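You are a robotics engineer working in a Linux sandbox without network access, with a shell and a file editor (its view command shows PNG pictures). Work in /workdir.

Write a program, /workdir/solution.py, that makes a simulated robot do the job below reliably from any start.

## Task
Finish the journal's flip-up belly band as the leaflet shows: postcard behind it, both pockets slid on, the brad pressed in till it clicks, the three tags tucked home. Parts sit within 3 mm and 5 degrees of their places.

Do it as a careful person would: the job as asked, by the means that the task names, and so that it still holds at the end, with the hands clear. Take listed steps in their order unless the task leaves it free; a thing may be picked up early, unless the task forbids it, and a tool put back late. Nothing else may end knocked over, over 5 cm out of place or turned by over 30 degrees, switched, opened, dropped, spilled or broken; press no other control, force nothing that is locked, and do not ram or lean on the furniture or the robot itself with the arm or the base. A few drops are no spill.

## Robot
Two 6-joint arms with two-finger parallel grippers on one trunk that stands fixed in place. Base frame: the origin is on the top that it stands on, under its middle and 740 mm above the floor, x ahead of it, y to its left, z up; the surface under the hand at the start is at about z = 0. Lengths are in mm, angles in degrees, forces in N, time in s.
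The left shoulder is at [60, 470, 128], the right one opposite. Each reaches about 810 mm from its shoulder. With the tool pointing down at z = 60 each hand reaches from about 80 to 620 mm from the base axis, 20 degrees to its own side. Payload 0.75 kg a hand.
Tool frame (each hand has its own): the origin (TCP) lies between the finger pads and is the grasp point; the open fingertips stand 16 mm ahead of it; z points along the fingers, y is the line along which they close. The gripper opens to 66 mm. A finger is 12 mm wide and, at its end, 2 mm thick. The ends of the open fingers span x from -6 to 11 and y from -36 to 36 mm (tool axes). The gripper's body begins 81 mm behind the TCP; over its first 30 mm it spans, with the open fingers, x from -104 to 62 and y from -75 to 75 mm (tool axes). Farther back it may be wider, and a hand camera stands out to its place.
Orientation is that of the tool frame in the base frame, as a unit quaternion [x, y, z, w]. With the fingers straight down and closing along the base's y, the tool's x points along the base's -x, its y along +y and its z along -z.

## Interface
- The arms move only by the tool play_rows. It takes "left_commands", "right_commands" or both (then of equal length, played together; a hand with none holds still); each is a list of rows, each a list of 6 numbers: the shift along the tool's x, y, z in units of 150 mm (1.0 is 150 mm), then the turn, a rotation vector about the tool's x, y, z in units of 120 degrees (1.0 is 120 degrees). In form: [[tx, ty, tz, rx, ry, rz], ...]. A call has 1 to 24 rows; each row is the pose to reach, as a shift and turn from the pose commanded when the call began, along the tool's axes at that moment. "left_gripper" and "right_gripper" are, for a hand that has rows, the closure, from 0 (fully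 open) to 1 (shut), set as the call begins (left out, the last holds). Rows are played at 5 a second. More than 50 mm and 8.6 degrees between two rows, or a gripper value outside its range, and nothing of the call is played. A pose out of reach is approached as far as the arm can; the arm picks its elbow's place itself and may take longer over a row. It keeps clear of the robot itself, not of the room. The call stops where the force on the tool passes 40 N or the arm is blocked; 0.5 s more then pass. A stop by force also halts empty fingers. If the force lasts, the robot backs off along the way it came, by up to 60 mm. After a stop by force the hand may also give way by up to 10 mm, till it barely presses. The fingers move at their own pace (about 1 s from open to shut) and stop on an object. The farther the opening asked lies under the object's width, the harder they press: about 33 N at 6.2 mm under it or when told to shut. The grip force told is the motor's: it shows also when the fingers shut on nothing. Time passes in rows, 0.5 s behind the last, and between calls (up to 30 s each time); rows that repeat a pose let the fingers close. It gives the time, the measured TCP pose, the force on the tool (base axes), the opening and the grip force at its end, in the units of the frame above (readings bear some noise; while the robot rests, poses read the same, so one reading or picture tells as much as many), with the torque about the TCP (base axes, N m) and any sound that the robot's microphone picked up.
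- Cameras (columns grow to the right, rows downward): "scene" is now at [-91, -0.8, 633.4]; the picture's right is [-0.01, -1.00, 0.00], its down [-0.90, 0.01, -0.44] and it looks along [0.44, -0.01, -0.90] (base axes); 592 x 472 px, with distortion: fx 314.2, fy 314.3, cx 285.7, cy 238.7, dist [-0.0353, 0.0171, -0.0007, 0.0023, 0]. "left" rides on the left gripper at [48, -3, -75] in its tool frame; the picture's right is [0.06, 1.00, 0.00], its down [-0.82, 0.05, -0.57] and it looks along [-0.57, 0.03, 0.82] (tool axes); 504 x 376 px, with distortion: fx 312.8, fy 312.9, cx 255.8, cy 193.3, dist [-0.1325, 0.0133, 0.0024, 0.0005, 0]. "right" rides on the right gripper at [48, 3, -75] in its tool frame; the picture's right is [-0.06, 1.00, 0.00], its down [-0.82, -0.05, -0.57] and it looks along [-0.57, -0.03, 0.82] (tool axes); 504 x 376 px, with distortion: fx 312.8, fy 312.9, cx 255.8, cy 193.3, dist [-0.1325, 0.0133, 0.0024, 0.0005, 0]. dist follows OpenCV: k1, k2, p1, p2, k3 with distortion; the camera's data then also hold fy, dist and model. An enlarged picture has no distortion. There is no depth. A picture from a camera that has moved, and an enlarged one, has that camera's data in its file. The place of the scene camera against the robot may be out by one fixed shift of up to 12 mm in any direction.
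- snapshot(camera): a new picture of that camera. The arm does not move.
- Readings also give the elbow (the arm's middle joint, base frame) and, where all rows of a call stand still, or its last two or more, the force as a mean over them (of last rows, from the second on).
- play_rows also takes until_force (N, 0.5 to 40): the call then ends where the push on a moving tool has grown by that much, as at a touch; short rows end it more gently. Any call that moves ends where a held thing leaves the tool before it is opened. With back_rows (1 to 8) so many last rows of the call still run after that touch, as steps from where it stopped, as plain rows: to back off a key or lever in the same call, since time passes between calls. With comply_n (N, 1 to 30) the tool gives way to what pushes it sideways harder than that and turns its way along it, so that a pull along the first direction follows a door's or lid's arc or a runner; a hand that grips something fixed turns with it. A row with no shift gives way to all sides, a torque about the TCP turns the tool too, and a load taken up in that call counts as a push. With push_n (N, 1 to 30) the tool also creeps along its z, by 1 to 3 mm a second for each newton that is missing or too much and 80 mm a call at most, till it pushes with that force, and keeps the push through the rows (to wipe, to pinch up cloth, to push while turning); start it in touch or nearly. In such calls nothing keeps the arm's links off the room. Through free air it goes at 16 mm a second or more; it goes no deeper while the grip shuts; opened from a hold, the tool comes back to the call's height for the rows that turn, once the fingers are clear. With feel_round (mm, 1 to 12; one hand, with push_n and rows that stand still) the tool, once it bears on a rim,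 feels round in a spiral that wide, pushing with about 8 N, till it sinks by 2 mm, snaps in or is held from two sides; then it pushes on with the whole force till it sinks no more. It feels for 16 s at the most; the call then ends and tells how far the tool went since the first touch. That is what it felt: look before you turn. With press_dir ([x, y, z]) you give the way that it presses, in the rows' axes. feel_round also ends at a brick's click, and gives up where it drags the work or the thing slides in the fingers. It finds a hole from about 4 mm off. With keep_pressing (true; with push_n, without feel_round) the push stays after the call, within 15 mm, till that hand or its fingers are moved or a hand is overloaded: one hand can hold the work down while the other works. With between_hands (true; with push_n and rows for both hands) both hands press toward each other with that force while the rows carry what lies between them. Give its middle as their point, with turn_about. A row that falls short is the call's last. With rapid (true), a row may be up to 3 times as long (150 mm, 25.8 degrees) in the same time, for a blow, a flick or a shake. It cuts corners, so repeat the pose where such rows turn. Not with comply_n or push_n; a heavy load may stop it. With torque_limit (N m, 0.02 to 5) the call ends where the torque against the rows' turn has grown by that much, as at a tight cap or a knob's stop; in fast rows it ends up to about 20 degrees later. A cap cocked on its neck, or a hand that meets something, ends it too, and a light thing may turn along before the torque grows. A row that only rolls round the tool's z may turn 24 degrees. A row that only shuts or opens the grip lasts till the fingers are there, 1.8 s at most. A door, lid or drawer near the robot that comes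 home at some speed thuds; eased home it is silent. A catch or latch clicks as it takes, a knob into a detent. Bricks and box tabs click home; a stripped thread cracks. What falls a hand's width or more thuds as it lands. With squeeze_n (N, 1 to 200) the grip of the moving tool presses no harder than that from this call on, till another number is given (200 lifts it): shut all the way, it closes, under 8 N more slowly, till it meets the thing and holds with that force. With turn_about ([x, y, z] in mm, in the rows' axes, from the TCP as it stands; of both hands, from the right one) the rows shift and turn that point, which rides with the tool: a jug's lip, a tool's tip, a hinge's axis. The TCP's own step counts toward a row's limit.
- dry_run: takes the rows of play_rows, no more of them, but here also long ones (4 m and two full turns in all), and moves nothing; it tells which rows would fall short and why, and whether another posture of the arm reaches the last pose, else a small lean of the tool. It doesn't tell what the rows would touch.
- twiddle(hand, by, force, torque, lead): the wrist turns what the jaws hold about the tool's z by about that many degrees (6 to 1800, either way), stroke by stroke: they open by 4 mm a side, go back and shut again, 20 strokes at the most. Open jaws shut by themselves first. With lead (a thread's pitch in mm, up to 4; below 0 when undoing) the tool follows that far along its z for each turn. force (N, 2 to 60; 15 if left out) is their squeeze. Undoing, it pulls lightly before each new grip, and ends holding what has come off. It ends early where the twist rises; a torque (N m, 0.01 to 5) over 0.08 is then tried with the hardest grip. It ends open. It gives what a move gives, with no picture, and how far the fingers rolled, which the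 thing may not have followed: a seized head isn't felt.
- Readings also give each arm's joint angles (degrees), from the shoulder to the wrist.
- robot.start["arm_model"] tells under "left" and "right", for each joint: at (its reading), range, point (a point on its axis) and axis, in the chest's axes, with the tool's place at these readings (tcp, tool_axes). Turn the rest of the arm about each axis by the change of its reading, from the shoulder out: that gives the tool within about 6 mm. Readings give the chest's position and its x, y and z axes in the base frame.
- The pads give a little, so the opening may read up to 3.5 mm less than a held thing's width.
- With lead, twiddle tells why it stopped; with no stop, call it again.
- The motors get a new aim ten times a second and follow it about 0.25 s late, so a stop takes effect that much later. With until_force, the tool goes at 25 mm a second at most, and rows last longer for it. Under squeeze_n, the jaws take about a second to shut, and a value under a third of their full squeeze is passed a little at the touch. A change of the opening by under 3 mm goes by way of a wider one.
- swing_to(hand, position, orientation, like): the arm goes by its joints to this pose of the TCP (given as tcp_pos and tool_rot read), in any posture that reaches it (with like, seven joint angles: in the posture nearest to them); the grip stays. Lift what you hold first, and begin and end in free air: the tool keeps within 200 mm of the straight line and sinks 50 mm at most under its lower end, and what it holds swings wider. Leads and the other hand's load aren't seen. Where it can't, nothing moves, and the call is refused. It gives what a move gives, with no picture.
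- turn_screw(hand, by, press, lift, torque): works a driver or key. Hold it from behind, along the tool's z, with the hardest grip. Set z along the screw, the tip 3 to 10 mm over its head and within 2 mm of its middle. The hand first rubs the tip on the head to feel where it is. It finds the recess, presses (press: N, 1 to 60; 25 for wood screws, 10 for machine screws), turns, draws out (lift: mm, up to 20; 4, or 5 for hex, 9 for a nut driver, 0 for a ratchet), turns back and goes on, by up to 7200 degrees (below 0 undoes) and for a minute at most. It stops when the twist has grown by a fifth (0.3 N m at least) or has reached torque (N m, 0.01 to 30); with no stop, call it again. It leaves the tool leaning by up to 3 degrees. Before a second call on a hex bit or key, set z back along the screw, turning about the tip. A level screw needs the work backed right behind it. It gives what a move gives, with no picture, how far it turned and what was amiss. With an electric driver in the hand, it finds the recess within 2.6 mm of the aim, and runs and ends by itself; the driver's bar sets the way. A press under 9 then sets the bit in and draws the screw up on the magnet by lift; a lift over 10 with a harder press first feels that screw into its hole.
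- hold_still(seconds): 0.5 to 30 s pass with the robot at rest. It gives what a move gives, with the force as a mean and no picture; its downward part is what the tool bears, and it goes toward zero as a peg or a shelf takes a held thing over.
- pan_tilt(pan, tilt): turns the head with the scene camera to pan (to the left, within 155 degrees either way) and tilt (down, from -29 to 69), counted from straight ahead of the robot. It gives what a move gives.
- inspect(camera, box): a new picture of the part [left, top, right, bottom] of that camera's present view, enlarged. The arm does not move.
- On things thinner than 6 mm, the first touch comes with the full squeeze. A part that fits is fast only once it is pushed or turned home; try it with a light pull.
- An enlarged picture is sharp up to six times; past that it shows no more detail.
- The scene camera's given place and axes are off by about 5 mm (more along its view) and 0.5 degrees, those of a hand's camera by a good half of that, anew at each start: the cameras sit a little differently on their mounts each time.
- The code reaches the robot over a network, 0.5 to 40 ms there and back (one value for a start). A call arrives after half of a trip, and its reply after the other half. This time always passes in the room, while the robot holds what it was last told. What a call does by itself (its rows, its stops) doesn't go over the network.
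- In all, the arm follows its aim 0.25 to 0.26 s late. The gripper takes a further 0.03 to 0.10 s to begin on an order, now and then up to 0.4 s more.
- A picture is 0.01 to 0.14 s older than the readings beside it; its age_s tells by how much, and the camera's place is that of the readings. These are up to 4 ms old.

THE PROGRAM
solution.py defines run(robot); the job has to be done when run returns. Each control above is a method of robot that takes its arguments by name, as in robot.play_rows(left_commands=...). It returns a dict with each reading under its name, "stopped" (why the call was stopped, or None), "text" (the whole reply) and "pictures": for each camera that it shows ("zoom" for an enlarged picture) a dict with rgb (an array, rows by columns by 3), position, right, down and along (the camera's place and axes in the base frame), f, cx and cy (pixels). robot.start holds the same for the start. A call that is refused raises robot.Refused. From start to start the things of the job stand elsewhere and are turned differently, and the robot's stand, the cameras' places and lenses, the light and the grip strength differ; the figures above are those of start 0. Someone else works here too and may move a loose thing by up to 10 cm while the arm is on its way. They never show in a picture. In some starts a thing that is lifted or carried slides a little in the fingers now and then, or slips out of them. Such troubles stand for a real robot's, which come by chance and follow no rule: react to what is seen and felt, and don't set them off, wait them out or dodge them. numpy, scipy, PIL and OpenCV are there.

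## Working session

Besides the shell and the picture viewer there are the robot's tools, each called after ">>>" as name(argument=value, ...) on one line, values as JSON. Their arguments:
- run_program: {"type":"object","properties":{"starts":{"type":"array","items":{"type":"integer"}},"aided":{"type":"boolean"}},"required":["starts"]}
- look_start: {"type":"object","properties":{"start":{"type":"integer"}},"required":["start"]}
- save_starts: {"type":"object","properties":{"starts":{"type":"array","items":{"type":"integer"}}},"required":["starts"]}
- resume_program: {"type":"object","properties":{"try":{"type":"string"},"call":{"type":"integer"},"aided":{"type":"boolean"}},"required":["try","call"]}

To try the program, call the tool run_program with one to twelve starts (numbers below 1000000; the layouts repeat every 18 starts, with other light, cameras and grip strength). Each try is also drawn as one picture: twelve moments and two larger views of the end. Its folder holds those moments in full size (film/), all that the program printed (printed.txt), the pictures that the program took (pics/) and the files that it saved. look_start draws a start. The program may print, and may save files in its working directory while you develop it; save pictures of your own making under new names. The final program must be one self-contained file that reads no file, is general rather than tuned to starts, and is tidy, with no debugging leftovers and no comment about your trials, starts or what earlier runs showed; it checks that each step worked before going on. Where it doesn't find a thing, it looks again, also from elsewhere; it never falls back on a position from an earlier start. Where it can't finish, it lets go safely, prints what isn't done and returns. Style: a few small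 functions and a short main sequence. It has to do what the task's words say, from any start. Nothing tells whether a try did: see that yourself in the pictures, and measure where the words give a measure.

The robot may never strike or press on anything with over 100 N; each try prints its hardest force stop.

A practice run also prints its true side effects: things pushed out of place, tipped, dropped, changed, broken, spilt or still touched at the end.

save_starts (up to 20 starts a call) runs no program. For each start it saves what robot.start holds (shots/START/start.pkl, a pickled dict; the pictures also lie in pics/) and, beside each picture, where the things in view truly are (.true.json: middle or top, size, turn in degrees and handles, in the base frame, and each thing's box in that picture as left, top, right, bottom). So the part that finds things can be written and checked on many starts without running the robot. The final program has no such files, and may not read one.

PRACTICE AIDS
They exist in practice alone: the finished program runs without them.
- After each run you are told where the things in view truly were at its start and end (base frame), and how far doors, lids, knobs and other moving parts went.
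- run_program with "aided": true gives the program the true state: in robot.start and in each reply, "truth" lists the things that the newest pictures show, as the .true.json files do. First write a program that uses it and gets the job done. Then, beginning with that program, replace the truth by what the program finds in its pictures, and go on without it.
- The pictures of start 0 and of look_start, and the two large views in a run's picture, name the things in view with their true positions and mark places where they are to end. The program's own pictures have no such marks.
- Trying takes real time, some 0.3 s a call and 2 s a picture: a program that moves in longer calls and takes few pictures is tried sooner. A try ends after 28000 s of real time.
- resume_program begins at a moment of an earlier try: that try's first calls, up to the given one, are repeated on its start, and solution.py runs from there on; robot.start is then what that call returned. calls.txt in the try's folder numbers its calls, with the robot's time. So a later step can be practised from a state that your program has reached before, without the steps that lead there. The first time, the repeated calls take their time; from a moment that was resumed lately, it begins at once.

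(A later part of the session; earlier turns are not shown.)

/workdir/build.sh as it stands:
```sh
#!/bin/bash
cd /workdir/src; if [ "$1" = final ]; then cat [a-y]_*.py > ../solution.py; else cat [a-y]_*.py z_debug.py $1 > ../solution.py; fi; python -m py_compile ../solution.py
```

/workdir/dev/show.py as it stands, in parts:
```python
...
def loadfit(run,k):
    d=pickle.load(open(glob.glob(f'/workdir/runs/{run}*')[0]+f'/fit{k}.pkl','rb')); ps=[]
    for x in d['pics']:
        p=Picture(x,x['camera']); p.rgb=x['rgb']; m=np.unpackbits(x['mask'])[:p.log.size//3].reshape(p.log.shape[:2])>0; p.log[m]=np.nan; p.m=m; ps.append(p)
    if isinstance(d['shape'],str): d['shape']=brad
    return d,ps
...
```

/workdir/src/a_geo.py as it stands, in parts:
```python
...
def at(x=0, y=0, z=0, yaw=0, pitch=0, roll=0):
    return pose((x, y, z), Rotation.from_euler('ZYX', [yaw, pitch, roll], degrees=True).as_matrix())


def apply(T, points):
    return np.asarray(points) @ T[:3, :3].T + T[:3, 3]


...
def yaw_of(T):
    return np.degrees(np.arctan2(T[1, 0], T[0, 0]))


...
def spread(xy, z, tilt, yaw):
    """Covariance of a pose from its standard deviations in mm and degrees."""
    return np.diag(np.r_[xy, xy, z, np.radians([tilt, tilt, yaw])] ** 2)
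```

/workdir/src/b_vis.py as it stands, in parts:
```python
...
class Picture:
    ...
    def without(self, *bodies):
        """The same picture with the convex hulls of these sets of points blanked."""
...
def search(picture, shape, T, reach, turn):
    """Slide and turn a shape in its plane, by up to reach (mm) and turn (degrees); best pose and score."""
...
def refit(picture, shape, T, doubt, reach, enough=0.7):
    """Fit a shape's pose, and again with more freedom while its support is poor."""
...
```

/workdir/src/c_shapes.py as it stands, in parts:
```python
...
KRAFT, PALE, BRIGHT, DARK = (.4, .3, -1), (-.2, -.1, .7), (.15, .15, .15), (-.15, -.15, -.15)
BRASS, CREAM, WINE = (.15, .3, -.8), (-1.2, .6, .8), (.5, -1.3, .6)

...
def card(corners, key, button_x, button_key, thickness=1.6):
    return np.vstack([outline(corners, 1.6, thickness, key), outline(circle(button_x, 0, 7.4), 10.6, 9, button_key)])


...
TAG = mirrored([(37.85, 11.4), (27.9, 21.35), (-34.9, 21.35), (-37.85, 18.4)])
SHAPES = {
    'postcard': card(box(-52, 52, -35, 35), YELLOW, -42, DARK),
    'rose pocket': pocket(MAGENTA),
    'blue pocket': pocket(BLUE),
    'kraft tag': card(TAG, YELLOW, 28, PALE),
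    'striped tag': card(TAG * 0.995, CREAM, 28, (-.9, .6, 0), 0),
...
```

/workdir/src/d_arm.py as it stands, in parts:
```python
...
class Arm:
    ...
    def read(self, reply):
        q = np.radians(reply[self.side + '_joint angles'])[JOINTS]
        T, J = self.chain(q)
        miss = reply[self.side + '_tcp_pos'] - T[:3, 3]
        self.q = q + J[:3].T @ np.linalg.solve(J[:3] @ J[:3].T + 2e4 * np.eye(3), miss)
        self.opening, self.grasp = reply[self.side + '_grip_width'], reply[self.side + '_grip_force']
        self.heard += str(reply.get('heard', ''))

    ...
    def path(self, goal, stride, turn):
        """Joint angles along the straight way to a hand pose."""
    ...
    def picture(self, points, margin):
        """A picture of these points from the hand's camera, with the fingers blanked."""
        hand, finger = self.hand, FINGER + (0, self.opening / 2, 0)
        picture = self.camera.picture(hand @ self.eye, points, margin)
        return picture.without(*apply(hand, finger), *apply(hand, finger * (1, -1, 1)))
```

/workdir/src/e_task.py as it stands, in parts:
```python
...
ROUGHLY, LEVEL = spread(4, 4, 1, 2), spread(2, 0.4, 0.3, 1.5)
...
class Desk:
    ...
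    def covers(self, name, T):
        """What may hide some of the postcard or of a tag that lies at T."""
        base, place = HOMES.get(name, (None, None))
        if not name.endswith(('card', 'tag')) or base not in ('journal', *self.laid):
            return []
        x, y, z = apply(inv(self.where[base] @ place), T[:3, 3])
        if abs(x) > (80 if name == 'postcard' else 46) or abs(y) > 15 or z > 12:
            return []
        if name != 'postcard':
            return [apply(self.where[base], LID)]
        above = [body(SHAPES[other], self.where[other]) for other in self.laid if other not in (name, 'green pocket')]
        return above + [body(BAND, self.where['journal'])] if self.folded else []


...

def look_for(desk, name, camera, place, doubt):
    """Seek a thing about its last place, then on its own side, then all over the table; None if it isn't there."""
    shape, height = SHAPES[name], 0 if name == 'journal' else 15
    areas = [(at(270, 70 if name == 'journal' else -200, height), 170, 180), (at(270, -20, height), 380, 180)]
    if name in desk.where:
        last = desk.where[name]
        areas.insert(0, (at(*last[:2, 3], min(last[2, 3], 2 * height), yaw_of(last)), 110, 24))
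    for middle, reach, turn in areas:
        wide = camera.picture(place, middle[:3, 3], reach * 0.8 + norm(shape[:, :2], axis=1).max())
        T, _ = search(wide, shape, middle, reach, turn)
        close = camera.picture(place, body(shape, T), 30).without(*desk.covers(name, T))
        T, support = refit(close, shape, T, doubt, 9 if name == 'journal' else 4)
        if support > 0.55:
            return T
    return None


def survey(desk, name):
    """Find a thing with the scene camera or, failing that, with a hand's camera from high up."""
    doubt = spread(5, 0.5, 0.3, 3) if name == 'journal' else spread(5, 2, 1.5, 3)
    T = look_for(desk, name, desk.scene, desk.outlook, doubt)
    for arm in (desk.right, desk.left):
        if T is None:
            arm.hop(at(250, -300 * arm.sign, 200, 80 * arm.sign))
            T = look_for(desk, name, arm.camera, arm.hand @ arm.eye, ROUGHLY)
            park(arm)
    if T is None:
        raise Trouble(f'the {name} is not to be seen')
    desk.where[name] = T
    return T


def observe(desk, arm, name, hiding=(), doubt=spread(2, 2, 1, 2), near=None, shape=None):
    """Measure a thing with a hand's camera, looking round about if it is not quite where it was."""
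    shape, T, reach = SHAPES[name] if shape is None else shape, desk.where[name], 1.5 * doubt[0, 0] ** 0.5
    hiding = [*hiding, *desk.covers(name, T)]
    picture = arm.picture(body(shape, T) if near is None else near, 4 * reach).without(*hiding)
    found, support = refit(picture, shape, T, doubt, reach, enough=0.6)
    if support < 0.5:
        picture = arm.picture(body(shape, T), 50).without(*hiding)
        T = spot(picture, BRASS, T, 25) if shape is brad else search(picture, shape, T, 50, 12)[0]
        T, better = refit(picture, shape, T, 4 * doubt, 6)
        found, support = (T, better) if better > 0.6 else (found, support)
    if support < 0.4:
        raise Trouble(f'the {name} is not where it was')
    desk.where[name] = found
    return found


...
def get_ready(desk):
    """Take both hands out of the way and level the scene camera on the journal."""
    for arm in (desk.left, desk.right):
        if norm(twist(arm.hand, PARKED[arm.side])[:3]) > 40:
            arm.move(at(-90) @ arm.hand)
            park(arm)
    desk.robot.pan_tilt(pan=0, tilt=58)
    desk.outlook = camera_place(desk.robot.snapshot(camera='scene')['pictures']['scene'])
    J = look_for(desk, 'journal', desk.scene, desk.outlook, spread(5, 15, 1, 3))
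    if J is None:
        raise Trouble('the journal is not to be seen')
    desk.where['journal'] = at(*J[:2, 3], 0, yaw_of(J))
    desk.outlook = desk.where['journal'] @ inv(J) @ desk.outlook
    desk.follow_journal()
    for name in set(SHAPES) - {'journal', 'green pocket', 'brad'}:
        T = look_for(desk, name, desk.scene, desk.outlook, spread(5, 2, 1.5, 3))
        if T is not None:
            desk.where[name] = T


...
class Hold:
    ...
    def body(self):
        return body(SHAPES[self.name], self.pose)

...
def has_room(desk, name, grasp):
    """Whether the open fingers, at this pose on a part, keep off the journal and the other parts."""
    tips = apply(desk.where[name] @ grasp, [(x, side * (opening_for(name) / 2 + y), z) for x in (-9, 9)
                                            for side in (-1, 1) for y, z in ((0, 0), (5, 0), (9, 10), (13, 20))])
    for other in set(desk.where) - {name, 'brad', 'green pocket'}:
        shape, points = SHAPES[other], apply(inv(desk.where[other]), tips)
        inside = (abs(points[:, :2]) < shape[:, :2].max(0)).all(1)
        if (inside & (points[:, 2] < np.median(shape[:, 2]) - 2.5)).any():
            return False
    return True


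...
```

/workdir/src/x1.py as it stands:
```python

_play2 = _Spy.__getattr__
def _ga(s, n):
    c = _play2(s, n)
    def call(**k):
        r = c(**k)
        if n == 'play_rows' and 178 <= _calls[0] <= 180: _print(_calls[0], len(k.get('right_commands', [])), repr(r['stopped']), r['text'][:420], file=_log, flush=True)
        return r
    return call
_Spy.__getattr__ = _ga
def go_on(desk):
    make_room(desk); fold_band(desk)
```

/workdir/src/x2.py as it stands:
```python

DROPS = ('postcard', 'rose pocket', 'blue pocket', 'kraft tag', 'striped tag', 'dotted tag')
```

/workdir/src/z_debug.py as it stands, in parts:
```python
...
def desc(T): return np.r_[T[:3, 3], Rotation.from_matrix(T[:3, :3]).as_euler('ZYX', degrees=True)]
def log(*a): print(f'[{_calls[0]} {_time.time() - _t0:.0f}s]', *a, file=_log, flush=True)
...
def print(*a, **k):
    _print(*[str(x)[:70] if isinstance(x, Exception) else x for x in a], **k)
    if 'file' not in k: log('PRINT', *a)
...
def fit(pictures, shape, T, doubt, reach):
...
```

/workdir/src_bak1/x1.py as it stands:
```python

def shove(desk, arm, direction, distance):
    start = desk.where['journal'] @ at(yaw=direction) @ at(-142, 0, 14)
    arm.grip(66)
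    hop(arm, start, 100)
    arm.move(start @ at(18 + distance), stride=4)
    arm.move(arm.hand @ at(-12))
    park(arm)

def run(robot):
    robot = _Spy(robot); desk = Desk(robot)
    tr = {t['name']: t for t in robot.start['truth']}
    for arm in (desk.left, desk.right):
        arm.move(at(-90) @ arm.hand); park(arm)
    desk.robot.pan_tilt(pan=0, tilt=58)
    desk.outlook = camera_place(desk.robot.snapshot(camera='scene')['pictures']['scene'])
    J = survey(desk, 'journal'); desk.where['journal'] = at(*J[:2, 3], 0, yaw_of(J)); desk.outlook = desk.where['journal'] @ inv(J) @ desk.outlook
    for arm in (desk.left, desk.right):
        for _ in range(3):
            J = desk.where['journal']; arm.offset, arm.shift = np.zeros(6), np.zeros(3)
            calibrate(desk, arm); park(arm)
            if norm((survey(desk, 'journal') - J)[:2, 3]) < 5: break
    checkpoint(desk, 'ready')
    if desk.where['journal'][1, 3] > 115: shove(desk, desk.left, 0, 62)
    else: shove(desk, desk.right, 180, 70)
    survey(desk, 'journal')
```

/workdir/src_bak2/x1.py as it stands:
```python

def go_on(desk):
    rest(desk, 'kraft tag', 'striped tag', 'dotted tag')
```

```bash
cd /workdir; cat src/z_debug.py; cat x1.py x2.py; cat resume.sh lg.sh st.sh; cat dev/show.py dev/k1.py
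```

```text
# ======== debug layer (development only)
import pickle, time as _time, sys as _sys
np.set_printoptions(precision=2, suppress=True, linewidth=200)
_log = open('log.txt', 'w'); _n = [0]; _calls = [0]; _t0 = _time.time(); _truth = {}
def desc(T): return np.r_[T[:3, 3], Rotation.from_matrix(T[:3, :3]).as_euler('ZYX', degrees=True)]
def log(*a): print(f'[{_calls[0]} {_time.time() - _t0:.0f}s]', *a, file=_log, flush=True)
_print = print
def print(*a, **k):
    _print(*[str(x)[:70] if isinstance(x, Exception) else x for x in a], **k)
    if 'file' not in k: log('PRINT', *a)
_pinit = Picture.__init__
def _pi(self, data, camera):
    _pinit(self, data, camera); _n[0] += 1; self.n = _n[0]; self.rgb = data['rgb']
Picture.__init__ = _pi
_fit = fit; _fits = []
def fit(pictures, shape, T, doubt, reach):
    out = _fit(pictures, shape, T, doubt, reach)
    f = _sys._getframe(1); f = f.f_back if f.f_code.co_name == 'refit' else f; name = f.f_locals.get('name') or getattr(f.f_locals.get('self'), 'name', '')
    d = twist(T, out[0]); k = len(_fits)
    if f.f_code.co_name == 'study_brad':
        if reach > 3: return out
        if out[1] <= f.f_locals['best'][0]: _print(f"   hyp {f.f_locals['tilt']} {f.f_locals['yaw']} {out[1]:.2f} tilt {tilt_of(out[0]):.0f}", file=_steplog); return out
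    log(f'fit{k} pic{pictures[0].n} {f.f_code.co_name} {name} sup {out[1]:.2f} at', desc(out[0]).round(1), 'd', np.r_[d[:3], np.degrees(d[3:])].round(1))
    _fits.append(0)
    pickle.dump(dict(pics=[dict(rgb=p.rgb, f=p.f, cx=p.centre[0], cy=p.centre[1], camera=p.camera, mask=np.packbits(np.isnan(p.log[..., 0]))) for p in pictures], shape='brad' if shape is brad else shape, T0=T, T=out[0], sup=out[1], doubt=doubt, reach=reach, name=name, by=f.f_code.co_name), open(f'fit{k}.pkl', 'wb'))
    return out
_steplog = open('steps.txt', 'w')
_play = Arm.play
def _pl(self, commands, **o):
    before = self.hand; r = _play(self, commands, **o); f = _sys._getframe(1); q = f.f_locals.get('q') if f.f_code.co_name == 'step' else None
    line = f"{_calls[0]} {self.side[0]} {f.f_back.f_code.co_name}/{f.f_code.co_name} at {desc(self.hand).round(1)} w {self.opening:.1f} g {self.grasp:.0f} F {np.round(r[self.side + '_ft_force'], 1)}"
    if q is not None:
        e = twist(pose(self.shift) @ self.chain(q + self.offset)[0] @ TIP, self.hand)
        line += f" err {e[:3].round(1)} dq {np.degrees(self.q - q).round(2)} bias {np.degrees(self.bias).round(2)}"
    _print(line, file=_steplog, flush=True); return r
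Arm.play = _pl
def shot(arm, points, margin, name):
    p = arm.camera.picture(arm.hand @ arm.eye, points, margin)
    pickle.dump(dict(rgb=p.rgb, f=p.f, cx=p.centre[0], cy=p.centre[1], camera=p.camera), open(name + '.pkl', 'wb')); cv2.imwrite(name + '.png', p.rgb[..., ::-1])
class _Spy:
    def __init__(s, robot): s._r = robot; s.start = robot.start; s.Refused = robot.Refused
    def __getattr__(s, n):
        def call(**k):
            r = getattr(s._r, n)(**k); _calls[0] += 1
            head = r['text'].split('time:')[0].strip() if n == 'play_rows' else ''
            known = ('time', 'left', 'right', 'chest', 'head', 'stopped', 'text', 'truth', 'pictures')
            extra = {a: b for a, b in r.items() if not a.startswith(known)} if n == 'play_rows' else {}
            if head or extra: log('NOTE', head[:300], extra)
            for t in r.get('truth', []):
                v = (t['centre'], t.get('yaw'), t.get('tilt'), t.get('now'), t.get('foot_top_z'))
                if _truth.get(t['name']) != v and n != 'play_rows':
                    if t['name'] in _truth: log('   true', t['name'], *[x for x in v if x is not None])
                    _truth[t['name']] = v
            return r
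        return call
_CL = ('Desk', 'Arm', 'Camera', 'Hold')
def _plain(o, memo):
    if isinstance(o, _Spy): return ('#robot',)
    if type(o).__name__ in _CL:
        if id(o) in memo: return ('#ref', id(o))
        memo.add(id(o)); d = dict(o.__dict__)
        if 'lens' in d: d['lens'] = {k: (v.shape if k == 'rgb' else v) for k, v in d['lens'].items()}
        return ('#obj', type(o).__name__, id(o), {k: _plain(v, memo) for k, v in d.items()})
    return o
def _built(o, robot, memo):
    if isinstance(o, tuple) and o and isinstance(o[0], str) and o[0].startswith('#'):
        if o[0] == '#robot': return robot
        if o[0] == '#ref': return memo[o[1]]
        x = memo[o[2]] = object.__new__(globals()[o[1]])
        for k, v in o[3].items(): setattr(x, k, _built(v, robot, memo))
        if hasattr(x, 'lens'): x.lens['rgb'] = np.zeros(x.lens['rgb'], np.uint8)
        return x
    return o
def checkpoint(desk, label):
    pickle.dump((_calls[0], _plain(desk, set())), open(f'state_{label}.pkl', 'wb')); log('CHECKPOINT', label)
_attempt = attempt
def attempt(desk, step, *a):
    ok = _attempt(desk, step, *a); label = a[0].split()[0] if a and isinstance(a[0], str) else a[0].side if a else step.__name__
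    while label in _labels: label += '2'
    _labels.add(label); checkpoint(desk, label); return ok
_labels = set()
_sight = Hold.sight
def _si(self, *a, **k):
    J = _sight(self, *a, **k); log('  rel', self.name, desc(inv(J @ HOMES[self.name][1]) @ self.pose).round(1), _sys._getframe(1).f_code.co_name); return J
Hold.sight = _si
_isst = is_started
def is_started(name, T, slack):
    r = _isst(name, T, slack); d = desc(inv(HOMES[name][1]) @ T)
    if r or norm(d[:2]) < 40: log('LOOK' if r else 'NOTSTARTED', name, d.round(1))
    return r
_carry = Hold.carry; _dropped = set(); DROPS = ()
def _ca(self, goal):
    if self.name in DROPS and self.name not in _dropped:
        _dropped.add(self.name); hand = self.hand_for(goal); h = hand[2, 3] + 52 - body(SHAPES[self.name], goal)[:, 2].min()
        a = raised(self.arm.hand, h - self.arm.hand[2, 3]); b = raised(hand, h - hand[2, 3])
        k = np.random.default_rng(int(abs(a[0, 3]) * 1000)).uniform(0.1, 1)
        self.arm.move(a); self.arm.move(moved(a, twist(a, b) * k)); self.arm.grip(66)
        raise Trouble(f'DROP {self.name} at {k:.2f}')
    _carry(self, goal)
Hold.carry = _ca
def rest(desk, *names):
    for n in names: attempt(desk, finish, n)
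_run = run
def run(robot):
    if '_STATE' in globals():
        import base64
        _calls[0], st = pickle.loads(base64.b64decode(_STATE))
        desk = _built(st, _Spy(robot), {})
        for arm in (desk.left, desk.right): arm.heard = ''; arm.__dict__.setdefault('unsure', False)
        try: go_on(desk)
        except Trouble as e: print('TROUBLE', e)
    else:
        log('TRUTH0', {a['name']: (a['centre'], a.get('yaw', 0)) for a in robot.start.get('truth', [])})
        try: _run(_Spy(robot))
        except Trouble as e: print('TROUBLE', e)
    log('end'); verdict(robot)
GOALS = {'fern postcard': (60, 5, 27, 0), 'rose pocket': (60, 50, 29, 0), 'blue pocket': (60, -40, 29, 0), 'brass brad': (60, -94, 29, None),
         'kraft button tag': (74, 50, 35, 0), 'striped button tag': (74, -40, 35, 0), 'dotted button tag': (-85.3, -60, 27, 180)}
def verdict(robot):
    if 'truth' not in robot.start: return
    t = {x['name']: x for x in robot.snapshot(camera='scene')['truth']}
    if 'open journal' not in t: return
    J = at(*t['open journal']['centre'][:2], 0, t['open journal']['yaw']); out = []
    for n, g in GOALS.items():
        if n not in t: out.append(n.split()[0] + ' unseen'); continue
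        e = apply(inv(J), t[n]['centre']) - g[:3]; y = 0 if g[3] is None else (t[n]['yaw'] - yaw_of(J) - g[3] + 90) % 180 - 90
        out.append(f"{n.split()[0]} -" if norm(e) > 30 else f"{n.split()[0]} {e[0]:.1f},{e[1]:.1f},{e[2]:.0f},{y:.0f}" + (' BAD' if norm(e) > 2.9 or abs(y) > 4 else ''))
    print('END', '; '.join(out), f'calls {_calls[0]}')
#!/bin/bash
# resume.sh RUN LABEL extra.py : solution.py that goes on (go_on(desk) in extra.py) from that checkpoint
cd /workdir; ./build.sh $3
python - "$1" "$2" <<'PY'
import sys,glob,base64,pickle
f=glob.glob(f'/workdir/runs/{sys.argv[1]}*/state_{sys.argv[2]}.pkl')[0]; b=open(f,'rb').read()
open('/workdir/solution.py','a').write(f"\n_STATE = {base64.b64encode(b)!r}\n"); print(f.split('/')[3], 'call', pickle.loads(b)[0])
PY
#!/bin/bash
# lg.sh RUN [from-call] [to-call] [pattern] : compact log
awk -v n=${2:-0} -v m=${3:-99999} '{c=substr($1,2)+0} c>=n && c<=m' $(ls -d /workdir/runs/$1* | head -1)/log.txt | grep -E "${4:-.}" | sed 's/  */ /g; s/\[ /[/g; s/ pic[0-9]*//; s/ [0-9]*s\]/]/; s/\. / /g; s/\.\]/]/g; s/ button tag//' | cut -c1-130
#!/bin/bash
# st.sh RUN from to : steps
awk -v a=$2 -v b=$3 '$1>=a && $1<=b' $(ls -d /workdir/runs/$1* | head -1)/steps.txt | sed 's/  */ /g; s/\[ /[/g; s/glide\/step/./; s/dq.*//' | cut -c1-150
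# show.py run scale cols fit numbers...
exec(open('/workdir/dev/t.py').read())
def loadfit(run,k):
    d=pickle.load(open(glob.glob(f'/workdir/runs/{run}*')[0]+f'/fit{k}.pkl','rb')); ps=[]
    for x in d['pics']:
        p=Picture(x,x['camera']); p.rgb=x['rgb']; m=np.unpackbits(x['mask'])[:p.log.size//3].reshape(p.log.shape[:2])>0; p.log[m]=np.nan; p.m=m; ps.append(p)
    if isinstance(d['shape'],str): d['shape']=brad
    return d,ps
if __name__=='__main__':
    ims=[]; sc=float(sys.argv[2])
    for k in sys.argv[4:]:
        d,ps=loadfit(sys.argv[1],k.rstrip('n'))
        for p in ps:
            p.rgb=p.rgb.copy(); p.rgb[p.m,2]=np.minimum(p.rgb[p.m,2].astype(int)+40,255)
            im=draw(p,[] if k[-1]=='n' else [(d['shape'],d['T'])],sc); cv2.putText(im,f"{k} {d['name']} {d['sup']:.2f}",(3,14),0,.5,(0,255,255),1); ims.append(im)
    sheet(ims,int(sys.argv[3]))
__name__='x'
exec(open('/workdir/dev/show.py').read())
import re
S=[]
for r in ('034_start0','036_start2','036_start3','036_start8','040_start4','040_start1'):
    for l in open(f'/workdir/runs/{r}/log.txt'):
        m=re.search(r'fit(\d+) \S+ (\w+) striped tag sup (\S+)',l)
        if m and (float(m[3])>0.68 and not(r=='040_start4' and int(m[1])>231) or (r,m[1])==('040_start4','234')): S.append((r,int(m[1]),m[2]))
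D=[loadfit(r,k) for r,k,_ in S]; print(len(D))
for key in [CREAM,(-.9,1.4,.1),(-1,1.4,.2),(-1.1,1.4,.3),(-1,1.8,-.1),(-1.2,1.8,.1),(-1.2,1.2,.5),(-1.4,2.2,0),(-1,1.4,.4)]:
    sh=card(TAG*0.995,key,28,(-.9,.6,0),0); o=[];e=[]
    for d,ps in D:
        T,s=fit(ps,sh,moved(d['T'],np.r_[1,-1,0,0,0,0]),spread(2,1,1,2),3); o.append(s); e.append(norm(twist(T,d['T'])[:3]))
    o=np.array(o);e=np.array(e); kinds=np.array([k for _,_,k in S]); sp=[i for i,x in enumerate(S) if x[:2]==('040_start4',234)][0]
    print(key,{k:(round(o[kinds==k].mean(),2),round(o[kinds==k].min(),2),round(e[kinds==k].mean(),1)) for k in ('look_for','survey','observe','check')}.values().__repr__().replace('np.float64','')[12:],'table',round(o[sp],2))cat: x1.py: No such file or directory
cat: x2.py: No such file or directory
```

```bash
cd /workdir; cat src/x1.py src/x2.py; cat dev/t.py; ./lg.sh 040_start1 0 9999 'fit(3[6-9]|4[0-4]|8[6-9]|9[0-2]) '; ./lg.sh 040_start4 0 9999 'fit23[2-9] '; ./lg.sh 037_start1 0 9999 'fit8[2-6] '; ls runs | tail -20; du -sh runs
```

```text
_play2 = _Spy.__getattr__
def _ga(s, n):
    c = _play2(s, n)
    def call(**k):
        r = c(**k)
        if n == 'play_rows' and 178 <= _calls[0] <= 180: _print(_calls[0], len(k.get('right_commands', [])), repr(r['stopped']), r['text'][:420], file=_log, flush=True)
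        return r
    return call
_Spy.__getattr__ = _ga
def go_on(desk):
    make_room(desk); fold_band(desk)

DROPS = ('postcard', 'rose pocket', 'blue pocket', 'kraft tag', 'striped tag', 'dotted tag')
import pickle,glob,sys,time
for f in ('a_geo','b_vis','c_shapes'): exec(open(f'/workdir/src/{f}.py').read())
np.set_printoptions(precision=2,suppress=True,linewidth=200)
TN={'postcard':'fern postcard','rose pocket':'rose pocket','blue pocket':'blue pocket','kraft tag':'kraft button tag','striped tag':'striped button tag','dotted tag':'dotted button tag','brad':'brass brad','journal':'open journal'}
def cam(d): return pose(d['position'],Rotation.from_matrix(np.array([d['right'],d['down'],d['along']]).T).as_matrix())
def load(f):
    r=pickle.load(open(f,'rb')); d=list(r['pictures'].values())[0]; p=Picture(d,cam(d)); p.rgb=d['rgb']; return p,r
def true_pose(r,n):
    t=[t for t in r['truth'] if t['name']==TN[n]]
    if t: t=t[0]; return at(*t['centre'][:2],t['foot_top_z'][0],t.get('yaw',0))
def draw(p,items,sc=1):
    im=cv2.resize(p.rgb[:,:,::-1],None,fx=sc,fy=sc,interpolation=cv2.INTER_CUBIC)
    for shape,T in items:
        shape=shape(apply(inv(T),p.camera[:3,3])) if callable(shape) else shape
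        a,b=silhouette(shape,T,p.camera[:3,3]); u=np.clip((p.pixels((a+b)/2)+.5)*sc-.5,-999,9999)
        for x in u: cv2.circle(im,tuple(np.round(x*16).astype(int).tolist()),16,(0,255,0),-1,cv2.LINE_AA,4)
    return im
def sheet(ims,cols,n='a'):
    H=max(i.shape[0] for i in ims);W=max(i.shape[1] for i in ims)
    ims=[np.pad(i,((0,H-i.shape[0]),(0,W-i.shape[1]),(0,0))) for i in ims]; ims+=[ims[0]*0]*(-len(ims)%cols)
    cv2.imwrite(f'/workdir/pics/{n}.png',np.vstack([np.hstack(ims[i:i+cols]) for i in range(0,len(ims),cols)]))
def desc(T): return np.r_[T[:3,3],Rotation.from_matrix(T[:3,:3]).as_euler('ZYX',degrees=True)]
def tool(r,s): return pose(r[s+'_tcp_pos'],Rotation.from_quat(r[s+'_tool_rot']).as_matrix())
def mounts():
    o={}
    for side in('left','right'):
        Cs=[inv(tool(st,side))@cam(st['pictures'][side]) for st in (pickle.load(open(f'/workdir/shots/{s}/start.pkl','rb')) for s in range(18))]
        o[side]=pose(np.mean([C[:3,3] for C in Cs],0),Rotation.from_matrix([C[:3,:3] for C in Cs]).mean().as_matrix()); o[side+'_sd']=np.std([twist(o[side],C) for C in Cs],0)
    return o
[51] fit36 look_for journal sup 0.92 at [239.2 71.5 -0.1 -90.9 0 0 ] d [-0 0 -0 0 -0 0]
[53] fit37 look_for journal sup 0.91 at [239.2 71.5 -0.1 -90.9 0 0 ] d [0 0 -0 0 -0 0]
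[61] fit38 look_for journal sup 0.91 at [241 71.3 -0 -90.9 0 0 ] d [1.8 -0.2 0 0 -0 -0 ]
[63] fit39 look_for postcard sup 0.77 at [156.2 -166 23.4 -89 2.8 4.3] d [-1.8 2.2 8.4 2.8 -4.3 1 ]
[64] fit40 band_is_down sup 0.04 at [241.6 71.3 -0 -90.9 0 0 ] d [0.6 0 0 -0 -0 0.1]
[66] fit41 observe postcard sup 0.32 at [157.6 -166.1 25.1 -90 1.7 3.9] d [1.4 -0 1.7 -1.1 0.4 -1 ]
[66] fit42 observe postcard sup 0.61 at [158.4 -174.5 26 -89.6 0.8 -0.6] d [2.2 -8.5 2.6 -2.1 4.9 -0.5]
[66] fit43 observe postcard sup 0.65 at [158.5 -174.5 26.3 -89.5 0.5 -0.9] d [0.1 -0 0.3 -0.2 0.3 0.1]
[68] fit44 observe postcard sup 0.72 at [159.7 -174.3 21.6 -90.1 0.6 0.4] d [1.1 0.2 -4.7 0.1 -1.4 -0.6]
[242] fit86 check rose pocket sup 0.94 at [324.9 -138.1 35.4 -89.9 0.2 -0.3] d [0.2 -0.2 0.4 -0.2 -0.2 -0.1]
[251] fit87 look_for journal sup 0.87 at [241 71.3 -0.1 -90.9 0 0 ] d [0 0 -0 0 -0 -0]
[253] fit88 look_for rose pocket sup 0.19 at [167.5 -50.7 30.1 -91.8 1.1 -0.7] d [0.1 2.5 0.1 1.1 0.6 -1.2]
[253] fit89 look_for rose pocket sup 0.32 at [173.9 -56.7 21.8 -103.4 6 -3.4] d [6.5 -3.5 -8.2 6.4 2.6 -12.6]
[253] fit90 look_for rose pocket sup 0.37 at [174.5 -57 20.2 -103.8 6.7 -3 ] d [0.6 -0.3 -1.5 0.6 -0.5 -0.5]
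[253] fit91 look_for rose pocket sup 0.59 at [146.9 -54.6 79.7 -97.6 21.8 -15.2] d [-20.5 -1.3 49.7 22.7 13.5 -4 ]
[253] fit92 look_for rose pocket sup 0.58 at [144.4 -53.9 85 -98.1 22.7 -15.6] d [-2.6 0.6 5.3 1 0.2 -0.3]
[769] fit232 look_for striped tag sup 0.30 at [223.8 -80.8 28.6 -92.2 -0.8 -1.1] d [-2.4 -0.7 -1.4 -0.7 1.2 7 ]
[769] fit233 look_for striped tag sup 0.47 at [225.7 -82.2 20 -89.5 -5.8 -1.3] d [-0.5 -2.1 -10 -5.7 1.7 9.6]
[769] fit234 look_for striped tag sup 0.52 at [227.2 -82.8 17 -91.4 -8.7 0.4] d [1.5 -0.6 -3 -2.9 -1.6 -1.6]
[769] fit235 look_for striped tag sup 0.44 at [229.1 -83.2 13.2 -83.3 7.7 0.1] d [2.9 -3.1 -16.8 7.7 -0.3 15.9]
[769] fit236 look_for striped tag sup 0.41 at [229.9 -83.5 11.6 -83.4 7.4 0.3] d [0.8 -0.3 -1.6 -0.3 -0.2 -0.1]
[771] fit237 look_for striped tag sup 0.32 at [167.3 -82.8 15.5 5.5 -1.1 -0.5] d [-0.1 -2.1 0.5 -0.4 -1.2 -2.5]
[771] fit238 look_for striped tag sup 0.33 at [166.1 -82.5 17.7 5.8 -2.5 0.8] d [-1.3 -1.8 2.7 1 -2.4 -2.1]
[771] fit239 look_for striped tag sup 0.35 at [166.1 -82.4 17.8 5.9 -2.5 0.3] d [-0 0 0.1 -0.4 -0.1 0 ]
[214] fit82 look_for rose pocket sup 0.76 at [221.2 -75.2 4.9 -90.8 -5.3 2.9] d [12.9 -4 -25.1 -5.3 -2.8 -0.4]
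[214] fit83 look_for rose pocket sup 0.78 at [221.5 -75.3 4.3 -90.9 -5.6 3.2] d [0.3 -0.1 -0.6 -0.3 -0.3 -0 ]
[216] fit84 observe journal sup 0.89 at [243 71.7 -0.2 -91 0.1 -0.3] d [-0 0.6 -0.2 0.1 0.2 0.1]
[219] fit85 observe rose pocket sup 0.70 at [220.7 -74.2 5.9 -90.8 -5.2 0.4] d [-0.8 1.1 1.5 0.4 2.8 -0.2]
[221] fit86 observe rose pocket sup 0.80 at [220.6 -74.1 5.6 -90.8 -4.9 0.1] d [-0.1 0.1 -0.2 0.3 0.3 -0 ]
029_start0
029_start1
030_start0
031_start0
032_start0
033_start0
034_start0
035_start2
035_start3
035_start7
035_start8
036_start2
036_start3
036_start8
037_start1
037_start4
038_start4
039_start4
040_start1
040_start4
2.7G	runs
```

```bash
cd /workdir; cat > dev/sups.py <<'E'
import re,sys,glob,collections,numpy as np
S=collections.defaultdict(list)
for pat in sys.argv[1:]:
  for f in glob.glob(f'/workdir/runs/{pat}*/log.txt'):
    best={}
    for l in open(f):
        m=re.search(r'fit(\d+) pic(\d+) (\w+) (.*?) ?sup (\S+)',l)
        if m:
            k=(m[2],m[3],m[4]); best[k]=max(best.get(k,0),float(m[5]))
    for (p,a,b),s in best.items(): S[a,b].append(s)
for k in sorted(S): v=np.array(S[k]); print(k,len(v),np.percentile(v,[0,10,50,90]).round(2))
E
python dev/sups.py 034 036 040_start4; python dev/show.py 040_start1 0.8 3 39 43 44 88n 92 ; nproc
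```

```text
('band_is_down', '') 13 [0.02 0.02 0.04 0.85]
('calibrate_eye', '') 8 [0.75 0.84 1.   1.  ]
('check', 'blue pocket') 29 [0.67 0.75 0.85 0.88]
('check', 'brad') 12 [0.82 0.84 0.9  1.  ]
('check', 'dotted tag') 43 [0.41 0.49 0.87 0.93]
('check', 'kraft tag') 36 [0.53 0.65 0.8  0.9 ]
('check', 'postcard') 24 [0.87 0.94 0.95 0.97]
('check', 'rose pocket') 41 [0.57 0.62 0.81 0.88]
('check', 'striped tag') 35 [0.52 0.59 0.71 0.82]
('find_brad', '') 3 [0.83 0.83 0.84 0.84]
('look_for', 'blue pocket') 6 [0.41 0.52 0.8  0.86]
('look_for', 'dotted tag') 2 [0.82 0.82 0.82 0.82]
('look_for', 'journal') 24 [0.87 0.87 0.9  0.91]
('look_for', 'kraft tag') 3 [0.8  0.8  0.8  0.82]
('look_for', 'postcard') 3 [0.85 0.85 0.85 0.92]
('look_for', 'rose pocket') 3 [0.81 0.81 0.82 0.83]
('look_for', 'striped tag') 39 [0.29 0.33 0.41 0.57]
('observe', 'blue pocket') 59 [0.14 0.42 0.75 0.86]
('observe', 'brad') 10 [0.15 0.2  0.92 0.97]
('observe', 'dotted tag') 25 [0.32 0.57 0.91 0.96]
('observe', 'green pocket') 27 [0.09 0.33 0.84 1.  ]
('observe', 'journal') 141 [0.28 0.82 0.91 0.99]
('observe', 'kraft tag') 17 [0.78 0.8  0.86 0.95]
('observe', 'postcard') 25 [0.84 0.91 0.95 0.97]
('observe', 'rose pocket') 58 [0.3  0.57 0.72 0.88]
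('observe', 'striped tag') 20 [0.22 0.45 0.8  0.86]
('sight_journal', '') 23 [0.84 0.87 0.92 0.98]
('study_brad', '') 1 [0.84 0.84 0.84 0.84]
('survey', 'blue pocket') 3 [0.86 0.86 0.87 0.87]
('survey', 'dotted tag') 24 [0.13 0.16 0.33 0.89]
('survey', 'journal') 55 [0.68 0.87 0.92 0.94]
('survey', 'kraft tag') 4 [0.8  0.81 0.84 0.86]
('survey', 'postcard') 3 [0.86 0.86 0.88 0.94]
('survey', 'rose pocket') 3 [0.85 0.85 0.86 0.88]
('survey', 'striped tag') 5 [0.85 0.85 0.85 0.87]
2
```

View /workdir/pics/a.png

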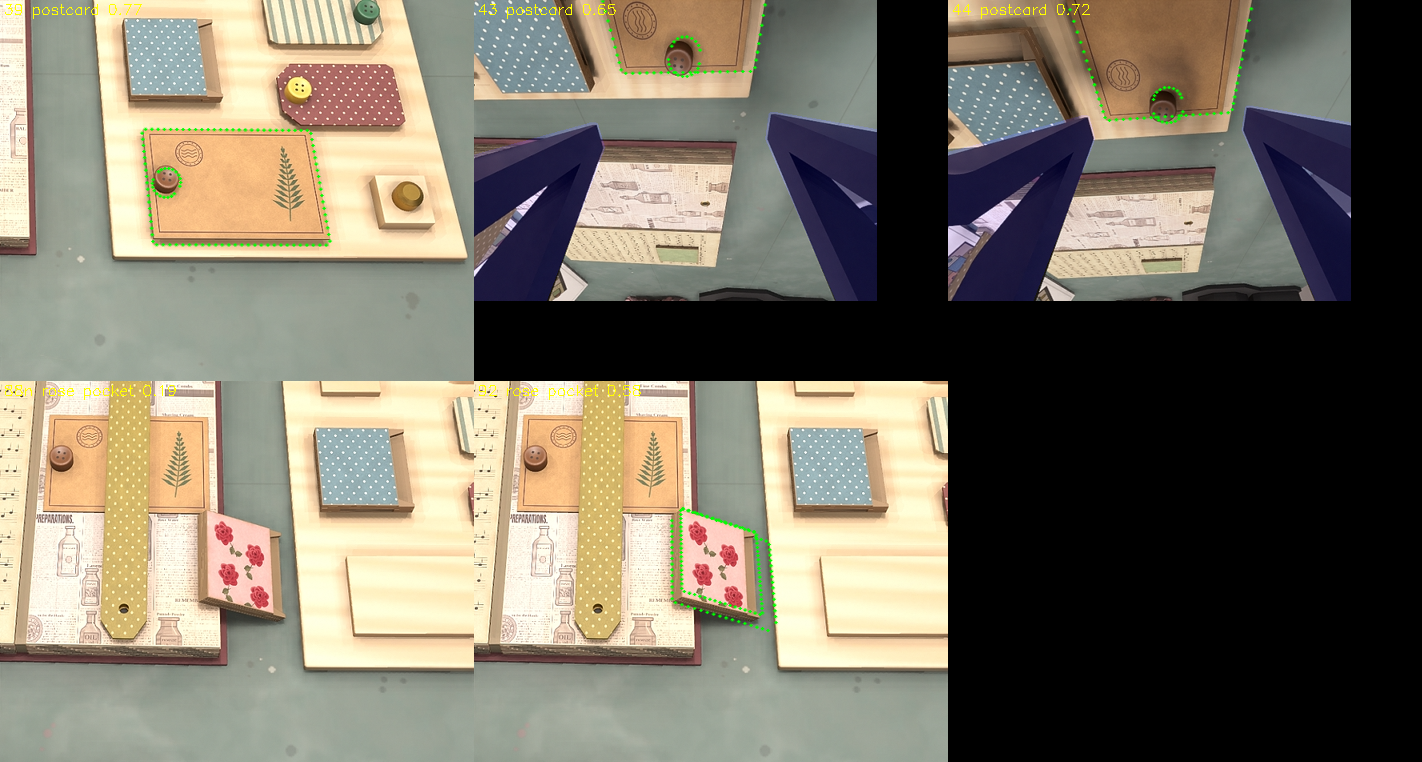

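```bash
cd /workdir; cat > dev/l1.py <<'E'
__name__='x'
exec(open('/workdir/dev/show.py').read())
LIES = [(z, 0, 0) for z in (15, 22, 28, 0)] + [(z, tilt, way) for z, tilt, step in ((9, 10, 90), (21, 10, 90), (14, 28, 45)) for way in range(0, 360, step)]
def locate(picture, shape, T, enough=0.78, verbose=False):
    eye, best = picture.camera[:3, 3], (T, 0)
    for z, tilt, way in LIES:
        middle = eye + (T[:3, 3] - eye) * (z - eye[2]) / (T[2, 3] - eye[2])
        guess = search(picture, shape, at(*middle, yaw_of(T) + way, tilt) @ at(yaw=-way), 16, 16)[0]
        found = fit([picture], shape, guess, spread(4, 0.5 + tilt / 8, 0.3 + tilt / 4, 3), 4)
        found = fit([picture], shape, found[0], spread(2, 1, 1 + tilt / 8, 2), 2)
        if verbose: print('   ',z,tilt,way,round(found[1],2),desc(found[0]).round(1))
        if found[1] > best[1] + 0.04:
            best = found
        if best[1] > enough:
            break
    return best
for run,k in [('040_start1',39),('040_start1',41),('040_start1',88),('040_start4',232),('037_start1',82),('037_start1',85)]:
    d,ps=loadfit(run,k); t=time.time(); sh=d['shape']
    if 'striped' in d['name']: sh=card(TAG*0.995,(-1.2,1.2,.5),28,(-.9,.6,0),0)
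    T,s=locate(ps[0],sh,d['T0'],verbose=k in(88,)); print(run,k,d['name'],round(s,2),desc(T).round(1),round(time.time()-t,1))
E
python dev/l1.py; ./lg.sh 040_start1 0 260 'TRUTH0|true (rose|fern)'| cut -c1-130 | tail -5; grep TRUTH0 runs/040_start1/log.txt
```

```text
040_start1 39 postcard 0.98 [ 161.1 -168.2   15.1  -90.1    0.3   -0.1] 0.1
040_start1 41 postcard 0.96 [ 162.5 -167.6   14.3  -90.    -0.5    0.2] 0.1
    15 0 0 0.21 [177.4 -53.2  15.3 -94.    0.5   0.2]
    22 0 0 0.15 [174.9 -54.3  22.2 -97.4   1.   -0.2]
    28 0 0 0.2 [168.8 -50.9  28.4 -91.2  -0.9   0.2]
    0 0 0 0.27 [183.1 -54.9   0.1 -91.3   0.4  -2.2]
    9 10 0 0.32 [178.1 -53.6  10.5 -92.5   9.6  -4.5]
    9 10 90 0.28 [178.4 -53.7   8.9 -92.2   6.6  -5. ]
    9 10 180 0.26 [179.3 -54.4   5.8 -91.6  -4.   -2.3]
    9 10 270 0.21 [176.5 -53.8   8.8 -90.2  -3.1  10.5]
    21 10 0 0.33 [174.9 -52.5  20.7 -93.4  14.8  -5.6]
    21 10 90 0.27 [173.4 -52.1  21.1 -93.    8.8  -6.8]
    21 10 180 0.23 [170.5 -52.3  22.1 -90.9  -8.9   0.3]
    21 10 270 0.22 [170.8 -51.9  21.5 -89.9   0.   10.1]
    14 28 0 0.82 [180.  -56.6   9.7 -90.   29.8   1.9]
040_start1 88 rose pocket 0.82 [180.  -56.6   9.7 -90.   29.8   1.9] 0.9
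040_start4 232 striped tag 0.83 [233.8 -85.4   3.8 -91.3  -9.9   2.1] 0.3
037_start1 82 rose pocket 0.79 [221.3 -75.2   4.8 -90.9  -5.4   3.2] 0.3
037_start1 85 rose pocket 0.72 [220.7 -74.2   5.8 -90.7  -4.6   0.3] 1.7
[178] true fern postcard [251.0, 5.0, 31.0] -91.0 1 [25.0, 38.0]
[185] true fern postcard [252.0, 5.0, 28.0] -91.0 0 [22.0, 33.0]
[192] true fern postcard [252.0, 6.0, 27.0] -91.0 0 [22.0, 33.0]
[242] true rose pocket [330.0, -145.0, 41.0] -90.0 0 [36.0, 46.0]
[250] true rose pocket [184.0, -65.0, 19.0] -91.0 31 [0.0, 39.0]
[0 0s] TRUTH0 {'open journal': ([245.0, 65.0, 14.0], -91.0), 'fern postcard': ([168.0, -175.0, 20.0], -90.0), 'rose pocket': ([330.0, -145.0, 20.0], -90.0), 'blue pocket': ([250.0, -145.0, 20.0], -90.0), 'kraft button tag': ([344.0, -250.0, 20.0], -90.0), 'striped button tag': ([286.0, -250.0, 20.0], -90.0), 'dotted button tag': ([228.0, -250.0, 20.0], -90.0), 'brass brad': ([157.0, -275.0, 20.0], -90.0), 'belly band': ([361.0, 4.0, 132.0], 0), 'belly band leaflet': ([507.0, 172.0, 133.0], -91.0), 'ephemera board': ([250.0, -205.0, 10.0], -90.0)}
```

```bash
cd /workdir; cp -r src src_bak3; cat > /tmp/e.py <<'E'
import sys; sys.path.insert(0,'dev'); from sub import sub
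open('src/b_vis.py','a').write('''

# How a flat part may lie, on its stand, the page, another part or the table: height, tilt and way of the tilt.
LIES = [(z, 0, 0) for z in (15, 22, 30, 0)] + [(z, tilt, way) for z, tilt, step in (
    (9, 10, 90), (19, 10, 90), (29, 10, 90), (14, 28, 45), (28, 28, 90)) for way in range(0, 360, step)]


def locate(picture, shape, T):
    """Fit a flat part that shows about where T does, however it lies."""
    eye, best = picture.camera[:3, 3], (T, 0)
    for z, tilt, way in LIES:
        middle = eye + (T[:3, 3] - eye) * (z - eye[2]) / (T[2, 3] - eye[2])
        guess, _ = search(picture, shape, at(*middle, yaw_of(T) + way, tilt) @ at(yaw=-way), 16, 16)
        guess, _ = fit([picture], shape, guess, spread(4, 0.5 + tilt / 8, 0.3 + tilt / 4, 3), 4)
        found, support = fit([picture], shape, guess, spread(2, 1, 1 + tilt / 8, 2), 2)
        if support > best[1] + 0.04:
            best = found, support
        if best[1] > 0.78:
            break
    return best
''')
sub('src/c_shapes.py',("(-1.2, .6, .8)","(-1.2, 1.2, .5)"))
sub('src/e_task.py',
('''        x, y, z = apply(inv(self.where[base] @ place), T[:3, 3])
        if abs(x) > (80 if name == 'postcard' else 46) or abs(y) > 15 or z > 12:
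''','''        off = inv(self.where[base] @ place) @ T
        x, y, z = off[:3, 3]
        if abs(x) > (80 if name == 'postcard' else 46) or abs(y) > 15 or z > 12 or abs(yaw_of(off)) > 25:
'''),
('''def look_for(desk, name, camera, place, doubt):''','''def look_for(desk, name, camera, place, doubt=ROUGHLY):'''),
('''    shape, height = SHAPES[name], 0 if name == 'journal' else 15
''','''    shape, height, best = SHAPES[name], 0 if name == 'journal' else 15, (None, 0.55)
'''),
('''        last = desk.where[name]
        areas.insert(0, (at(*last[:2, 3], min(last[2, 3], 2 * height), yaw_of(last)), 110, 24))
''','''        areas.insert(0, (at(*desk.where[name][:2, 3], height, yaw_of(desk.where[name])), 110, 24))
'''),
('''        T, support = refit(close, shape, T, doubt, 9 if name == 'journal' else 4)
        if support > 0.55:
            return T
    return None
''','''        found = refit(close, shape, T, doubt, 9) if name == 'journal' else locate(close, shape, T)
        best = max(best, found, key=lambda x: x[1])
        if best[1] > 0.68:
            break
    return best[0]
'''),
('''    doubt = spread(5, 0.5, 0.3, 3) if name == 'journal' else spread(5, 2, 1.5, 3)
    T = look_for(desk, name, desk.scene, desk.outlook, doubt)
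''','''    T = look_for(desk, name, desk.scene, desk.outlook, spread(5, 0.5, 0.3, 3))
'''),
("arm.hand @ arm.eye, ROUGHLY)\n            park","arm.hand @ arm.eye)\n            park"),
("desk.outlook, spread(5, 2, 1.5, 3))","desk.outlook)"),
('''    if support < 0.5:
        picture = arm.picture(body(shape, T), 50).without(*hiding)''','''    is_loose = name not in ('journal', 'brad', *desk.laid)
    if support < (0.68 if is_loose else 0.5):
        picture = arm.picture(body(shape, T), 50).without(*hiding)'''),
('''        T, better = refit(picture, shape, T, 4 * doubt, 6)
        found, support = (T, better) if better > 0.6 else (found, support)
''','''        T, better = locate(picture, shape, T) if is_loose else refit(picture, shape, T, 4 * doubt, 6)
        found, support = (T, better) if better > max(0.6, support + 0.08) else (found, support)
'''),
('''    for other in set(desk.where) - {name, 'brad', 'green pocket'}:''','''    if tips[:, 2].min() < 0:
        return False
    for other in set(desk.where) - {name, 'brad', 'green pocket'}:'''),
('keep off the journal and the other parts','keep off the table, the journal and the other parts'))
sub('src/z_debug.py',
("f = f.f_back if f.f_code.co_name == 'refit' else f;","loc = f.f_code.co_name == 'locate'\n    if loc and (reach > 3 or out[1] <= f.f_locals['best'][1] + 0.04): return out\n    f = f.f_back if f.f_code.co_name in ('refit', 'locate') else f;"))
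E
python /tmp/e.py; ./build.sh; rm -rf runs/00* runs/01*; df -h /workdir | tail -1
```

```text
/dev/vda        252G  3.8G   78G   5% /Traceback (most recent call last):
  File "/tmp/e.py", line 23, in <module>
    sub('src/c_shapes.py',("(-1.2, .6, .8)","(-1.2, 1.2, .5)"))
    ~~~^^^^^^^^^^^^^^^^^^^^^^^^^^^^^^^^^^^^^^^^^^^^^^^^^^^^^^^^
  File "/workdir/dev/sub.py", line 2, in sub
    f='/workdir/src/'+f; s=open(f).read()
                           ~~~~^^^
FileNotFoundError: [Errno 2] No such file or directory: '/workdir/src/src/c_shapes.py'
```

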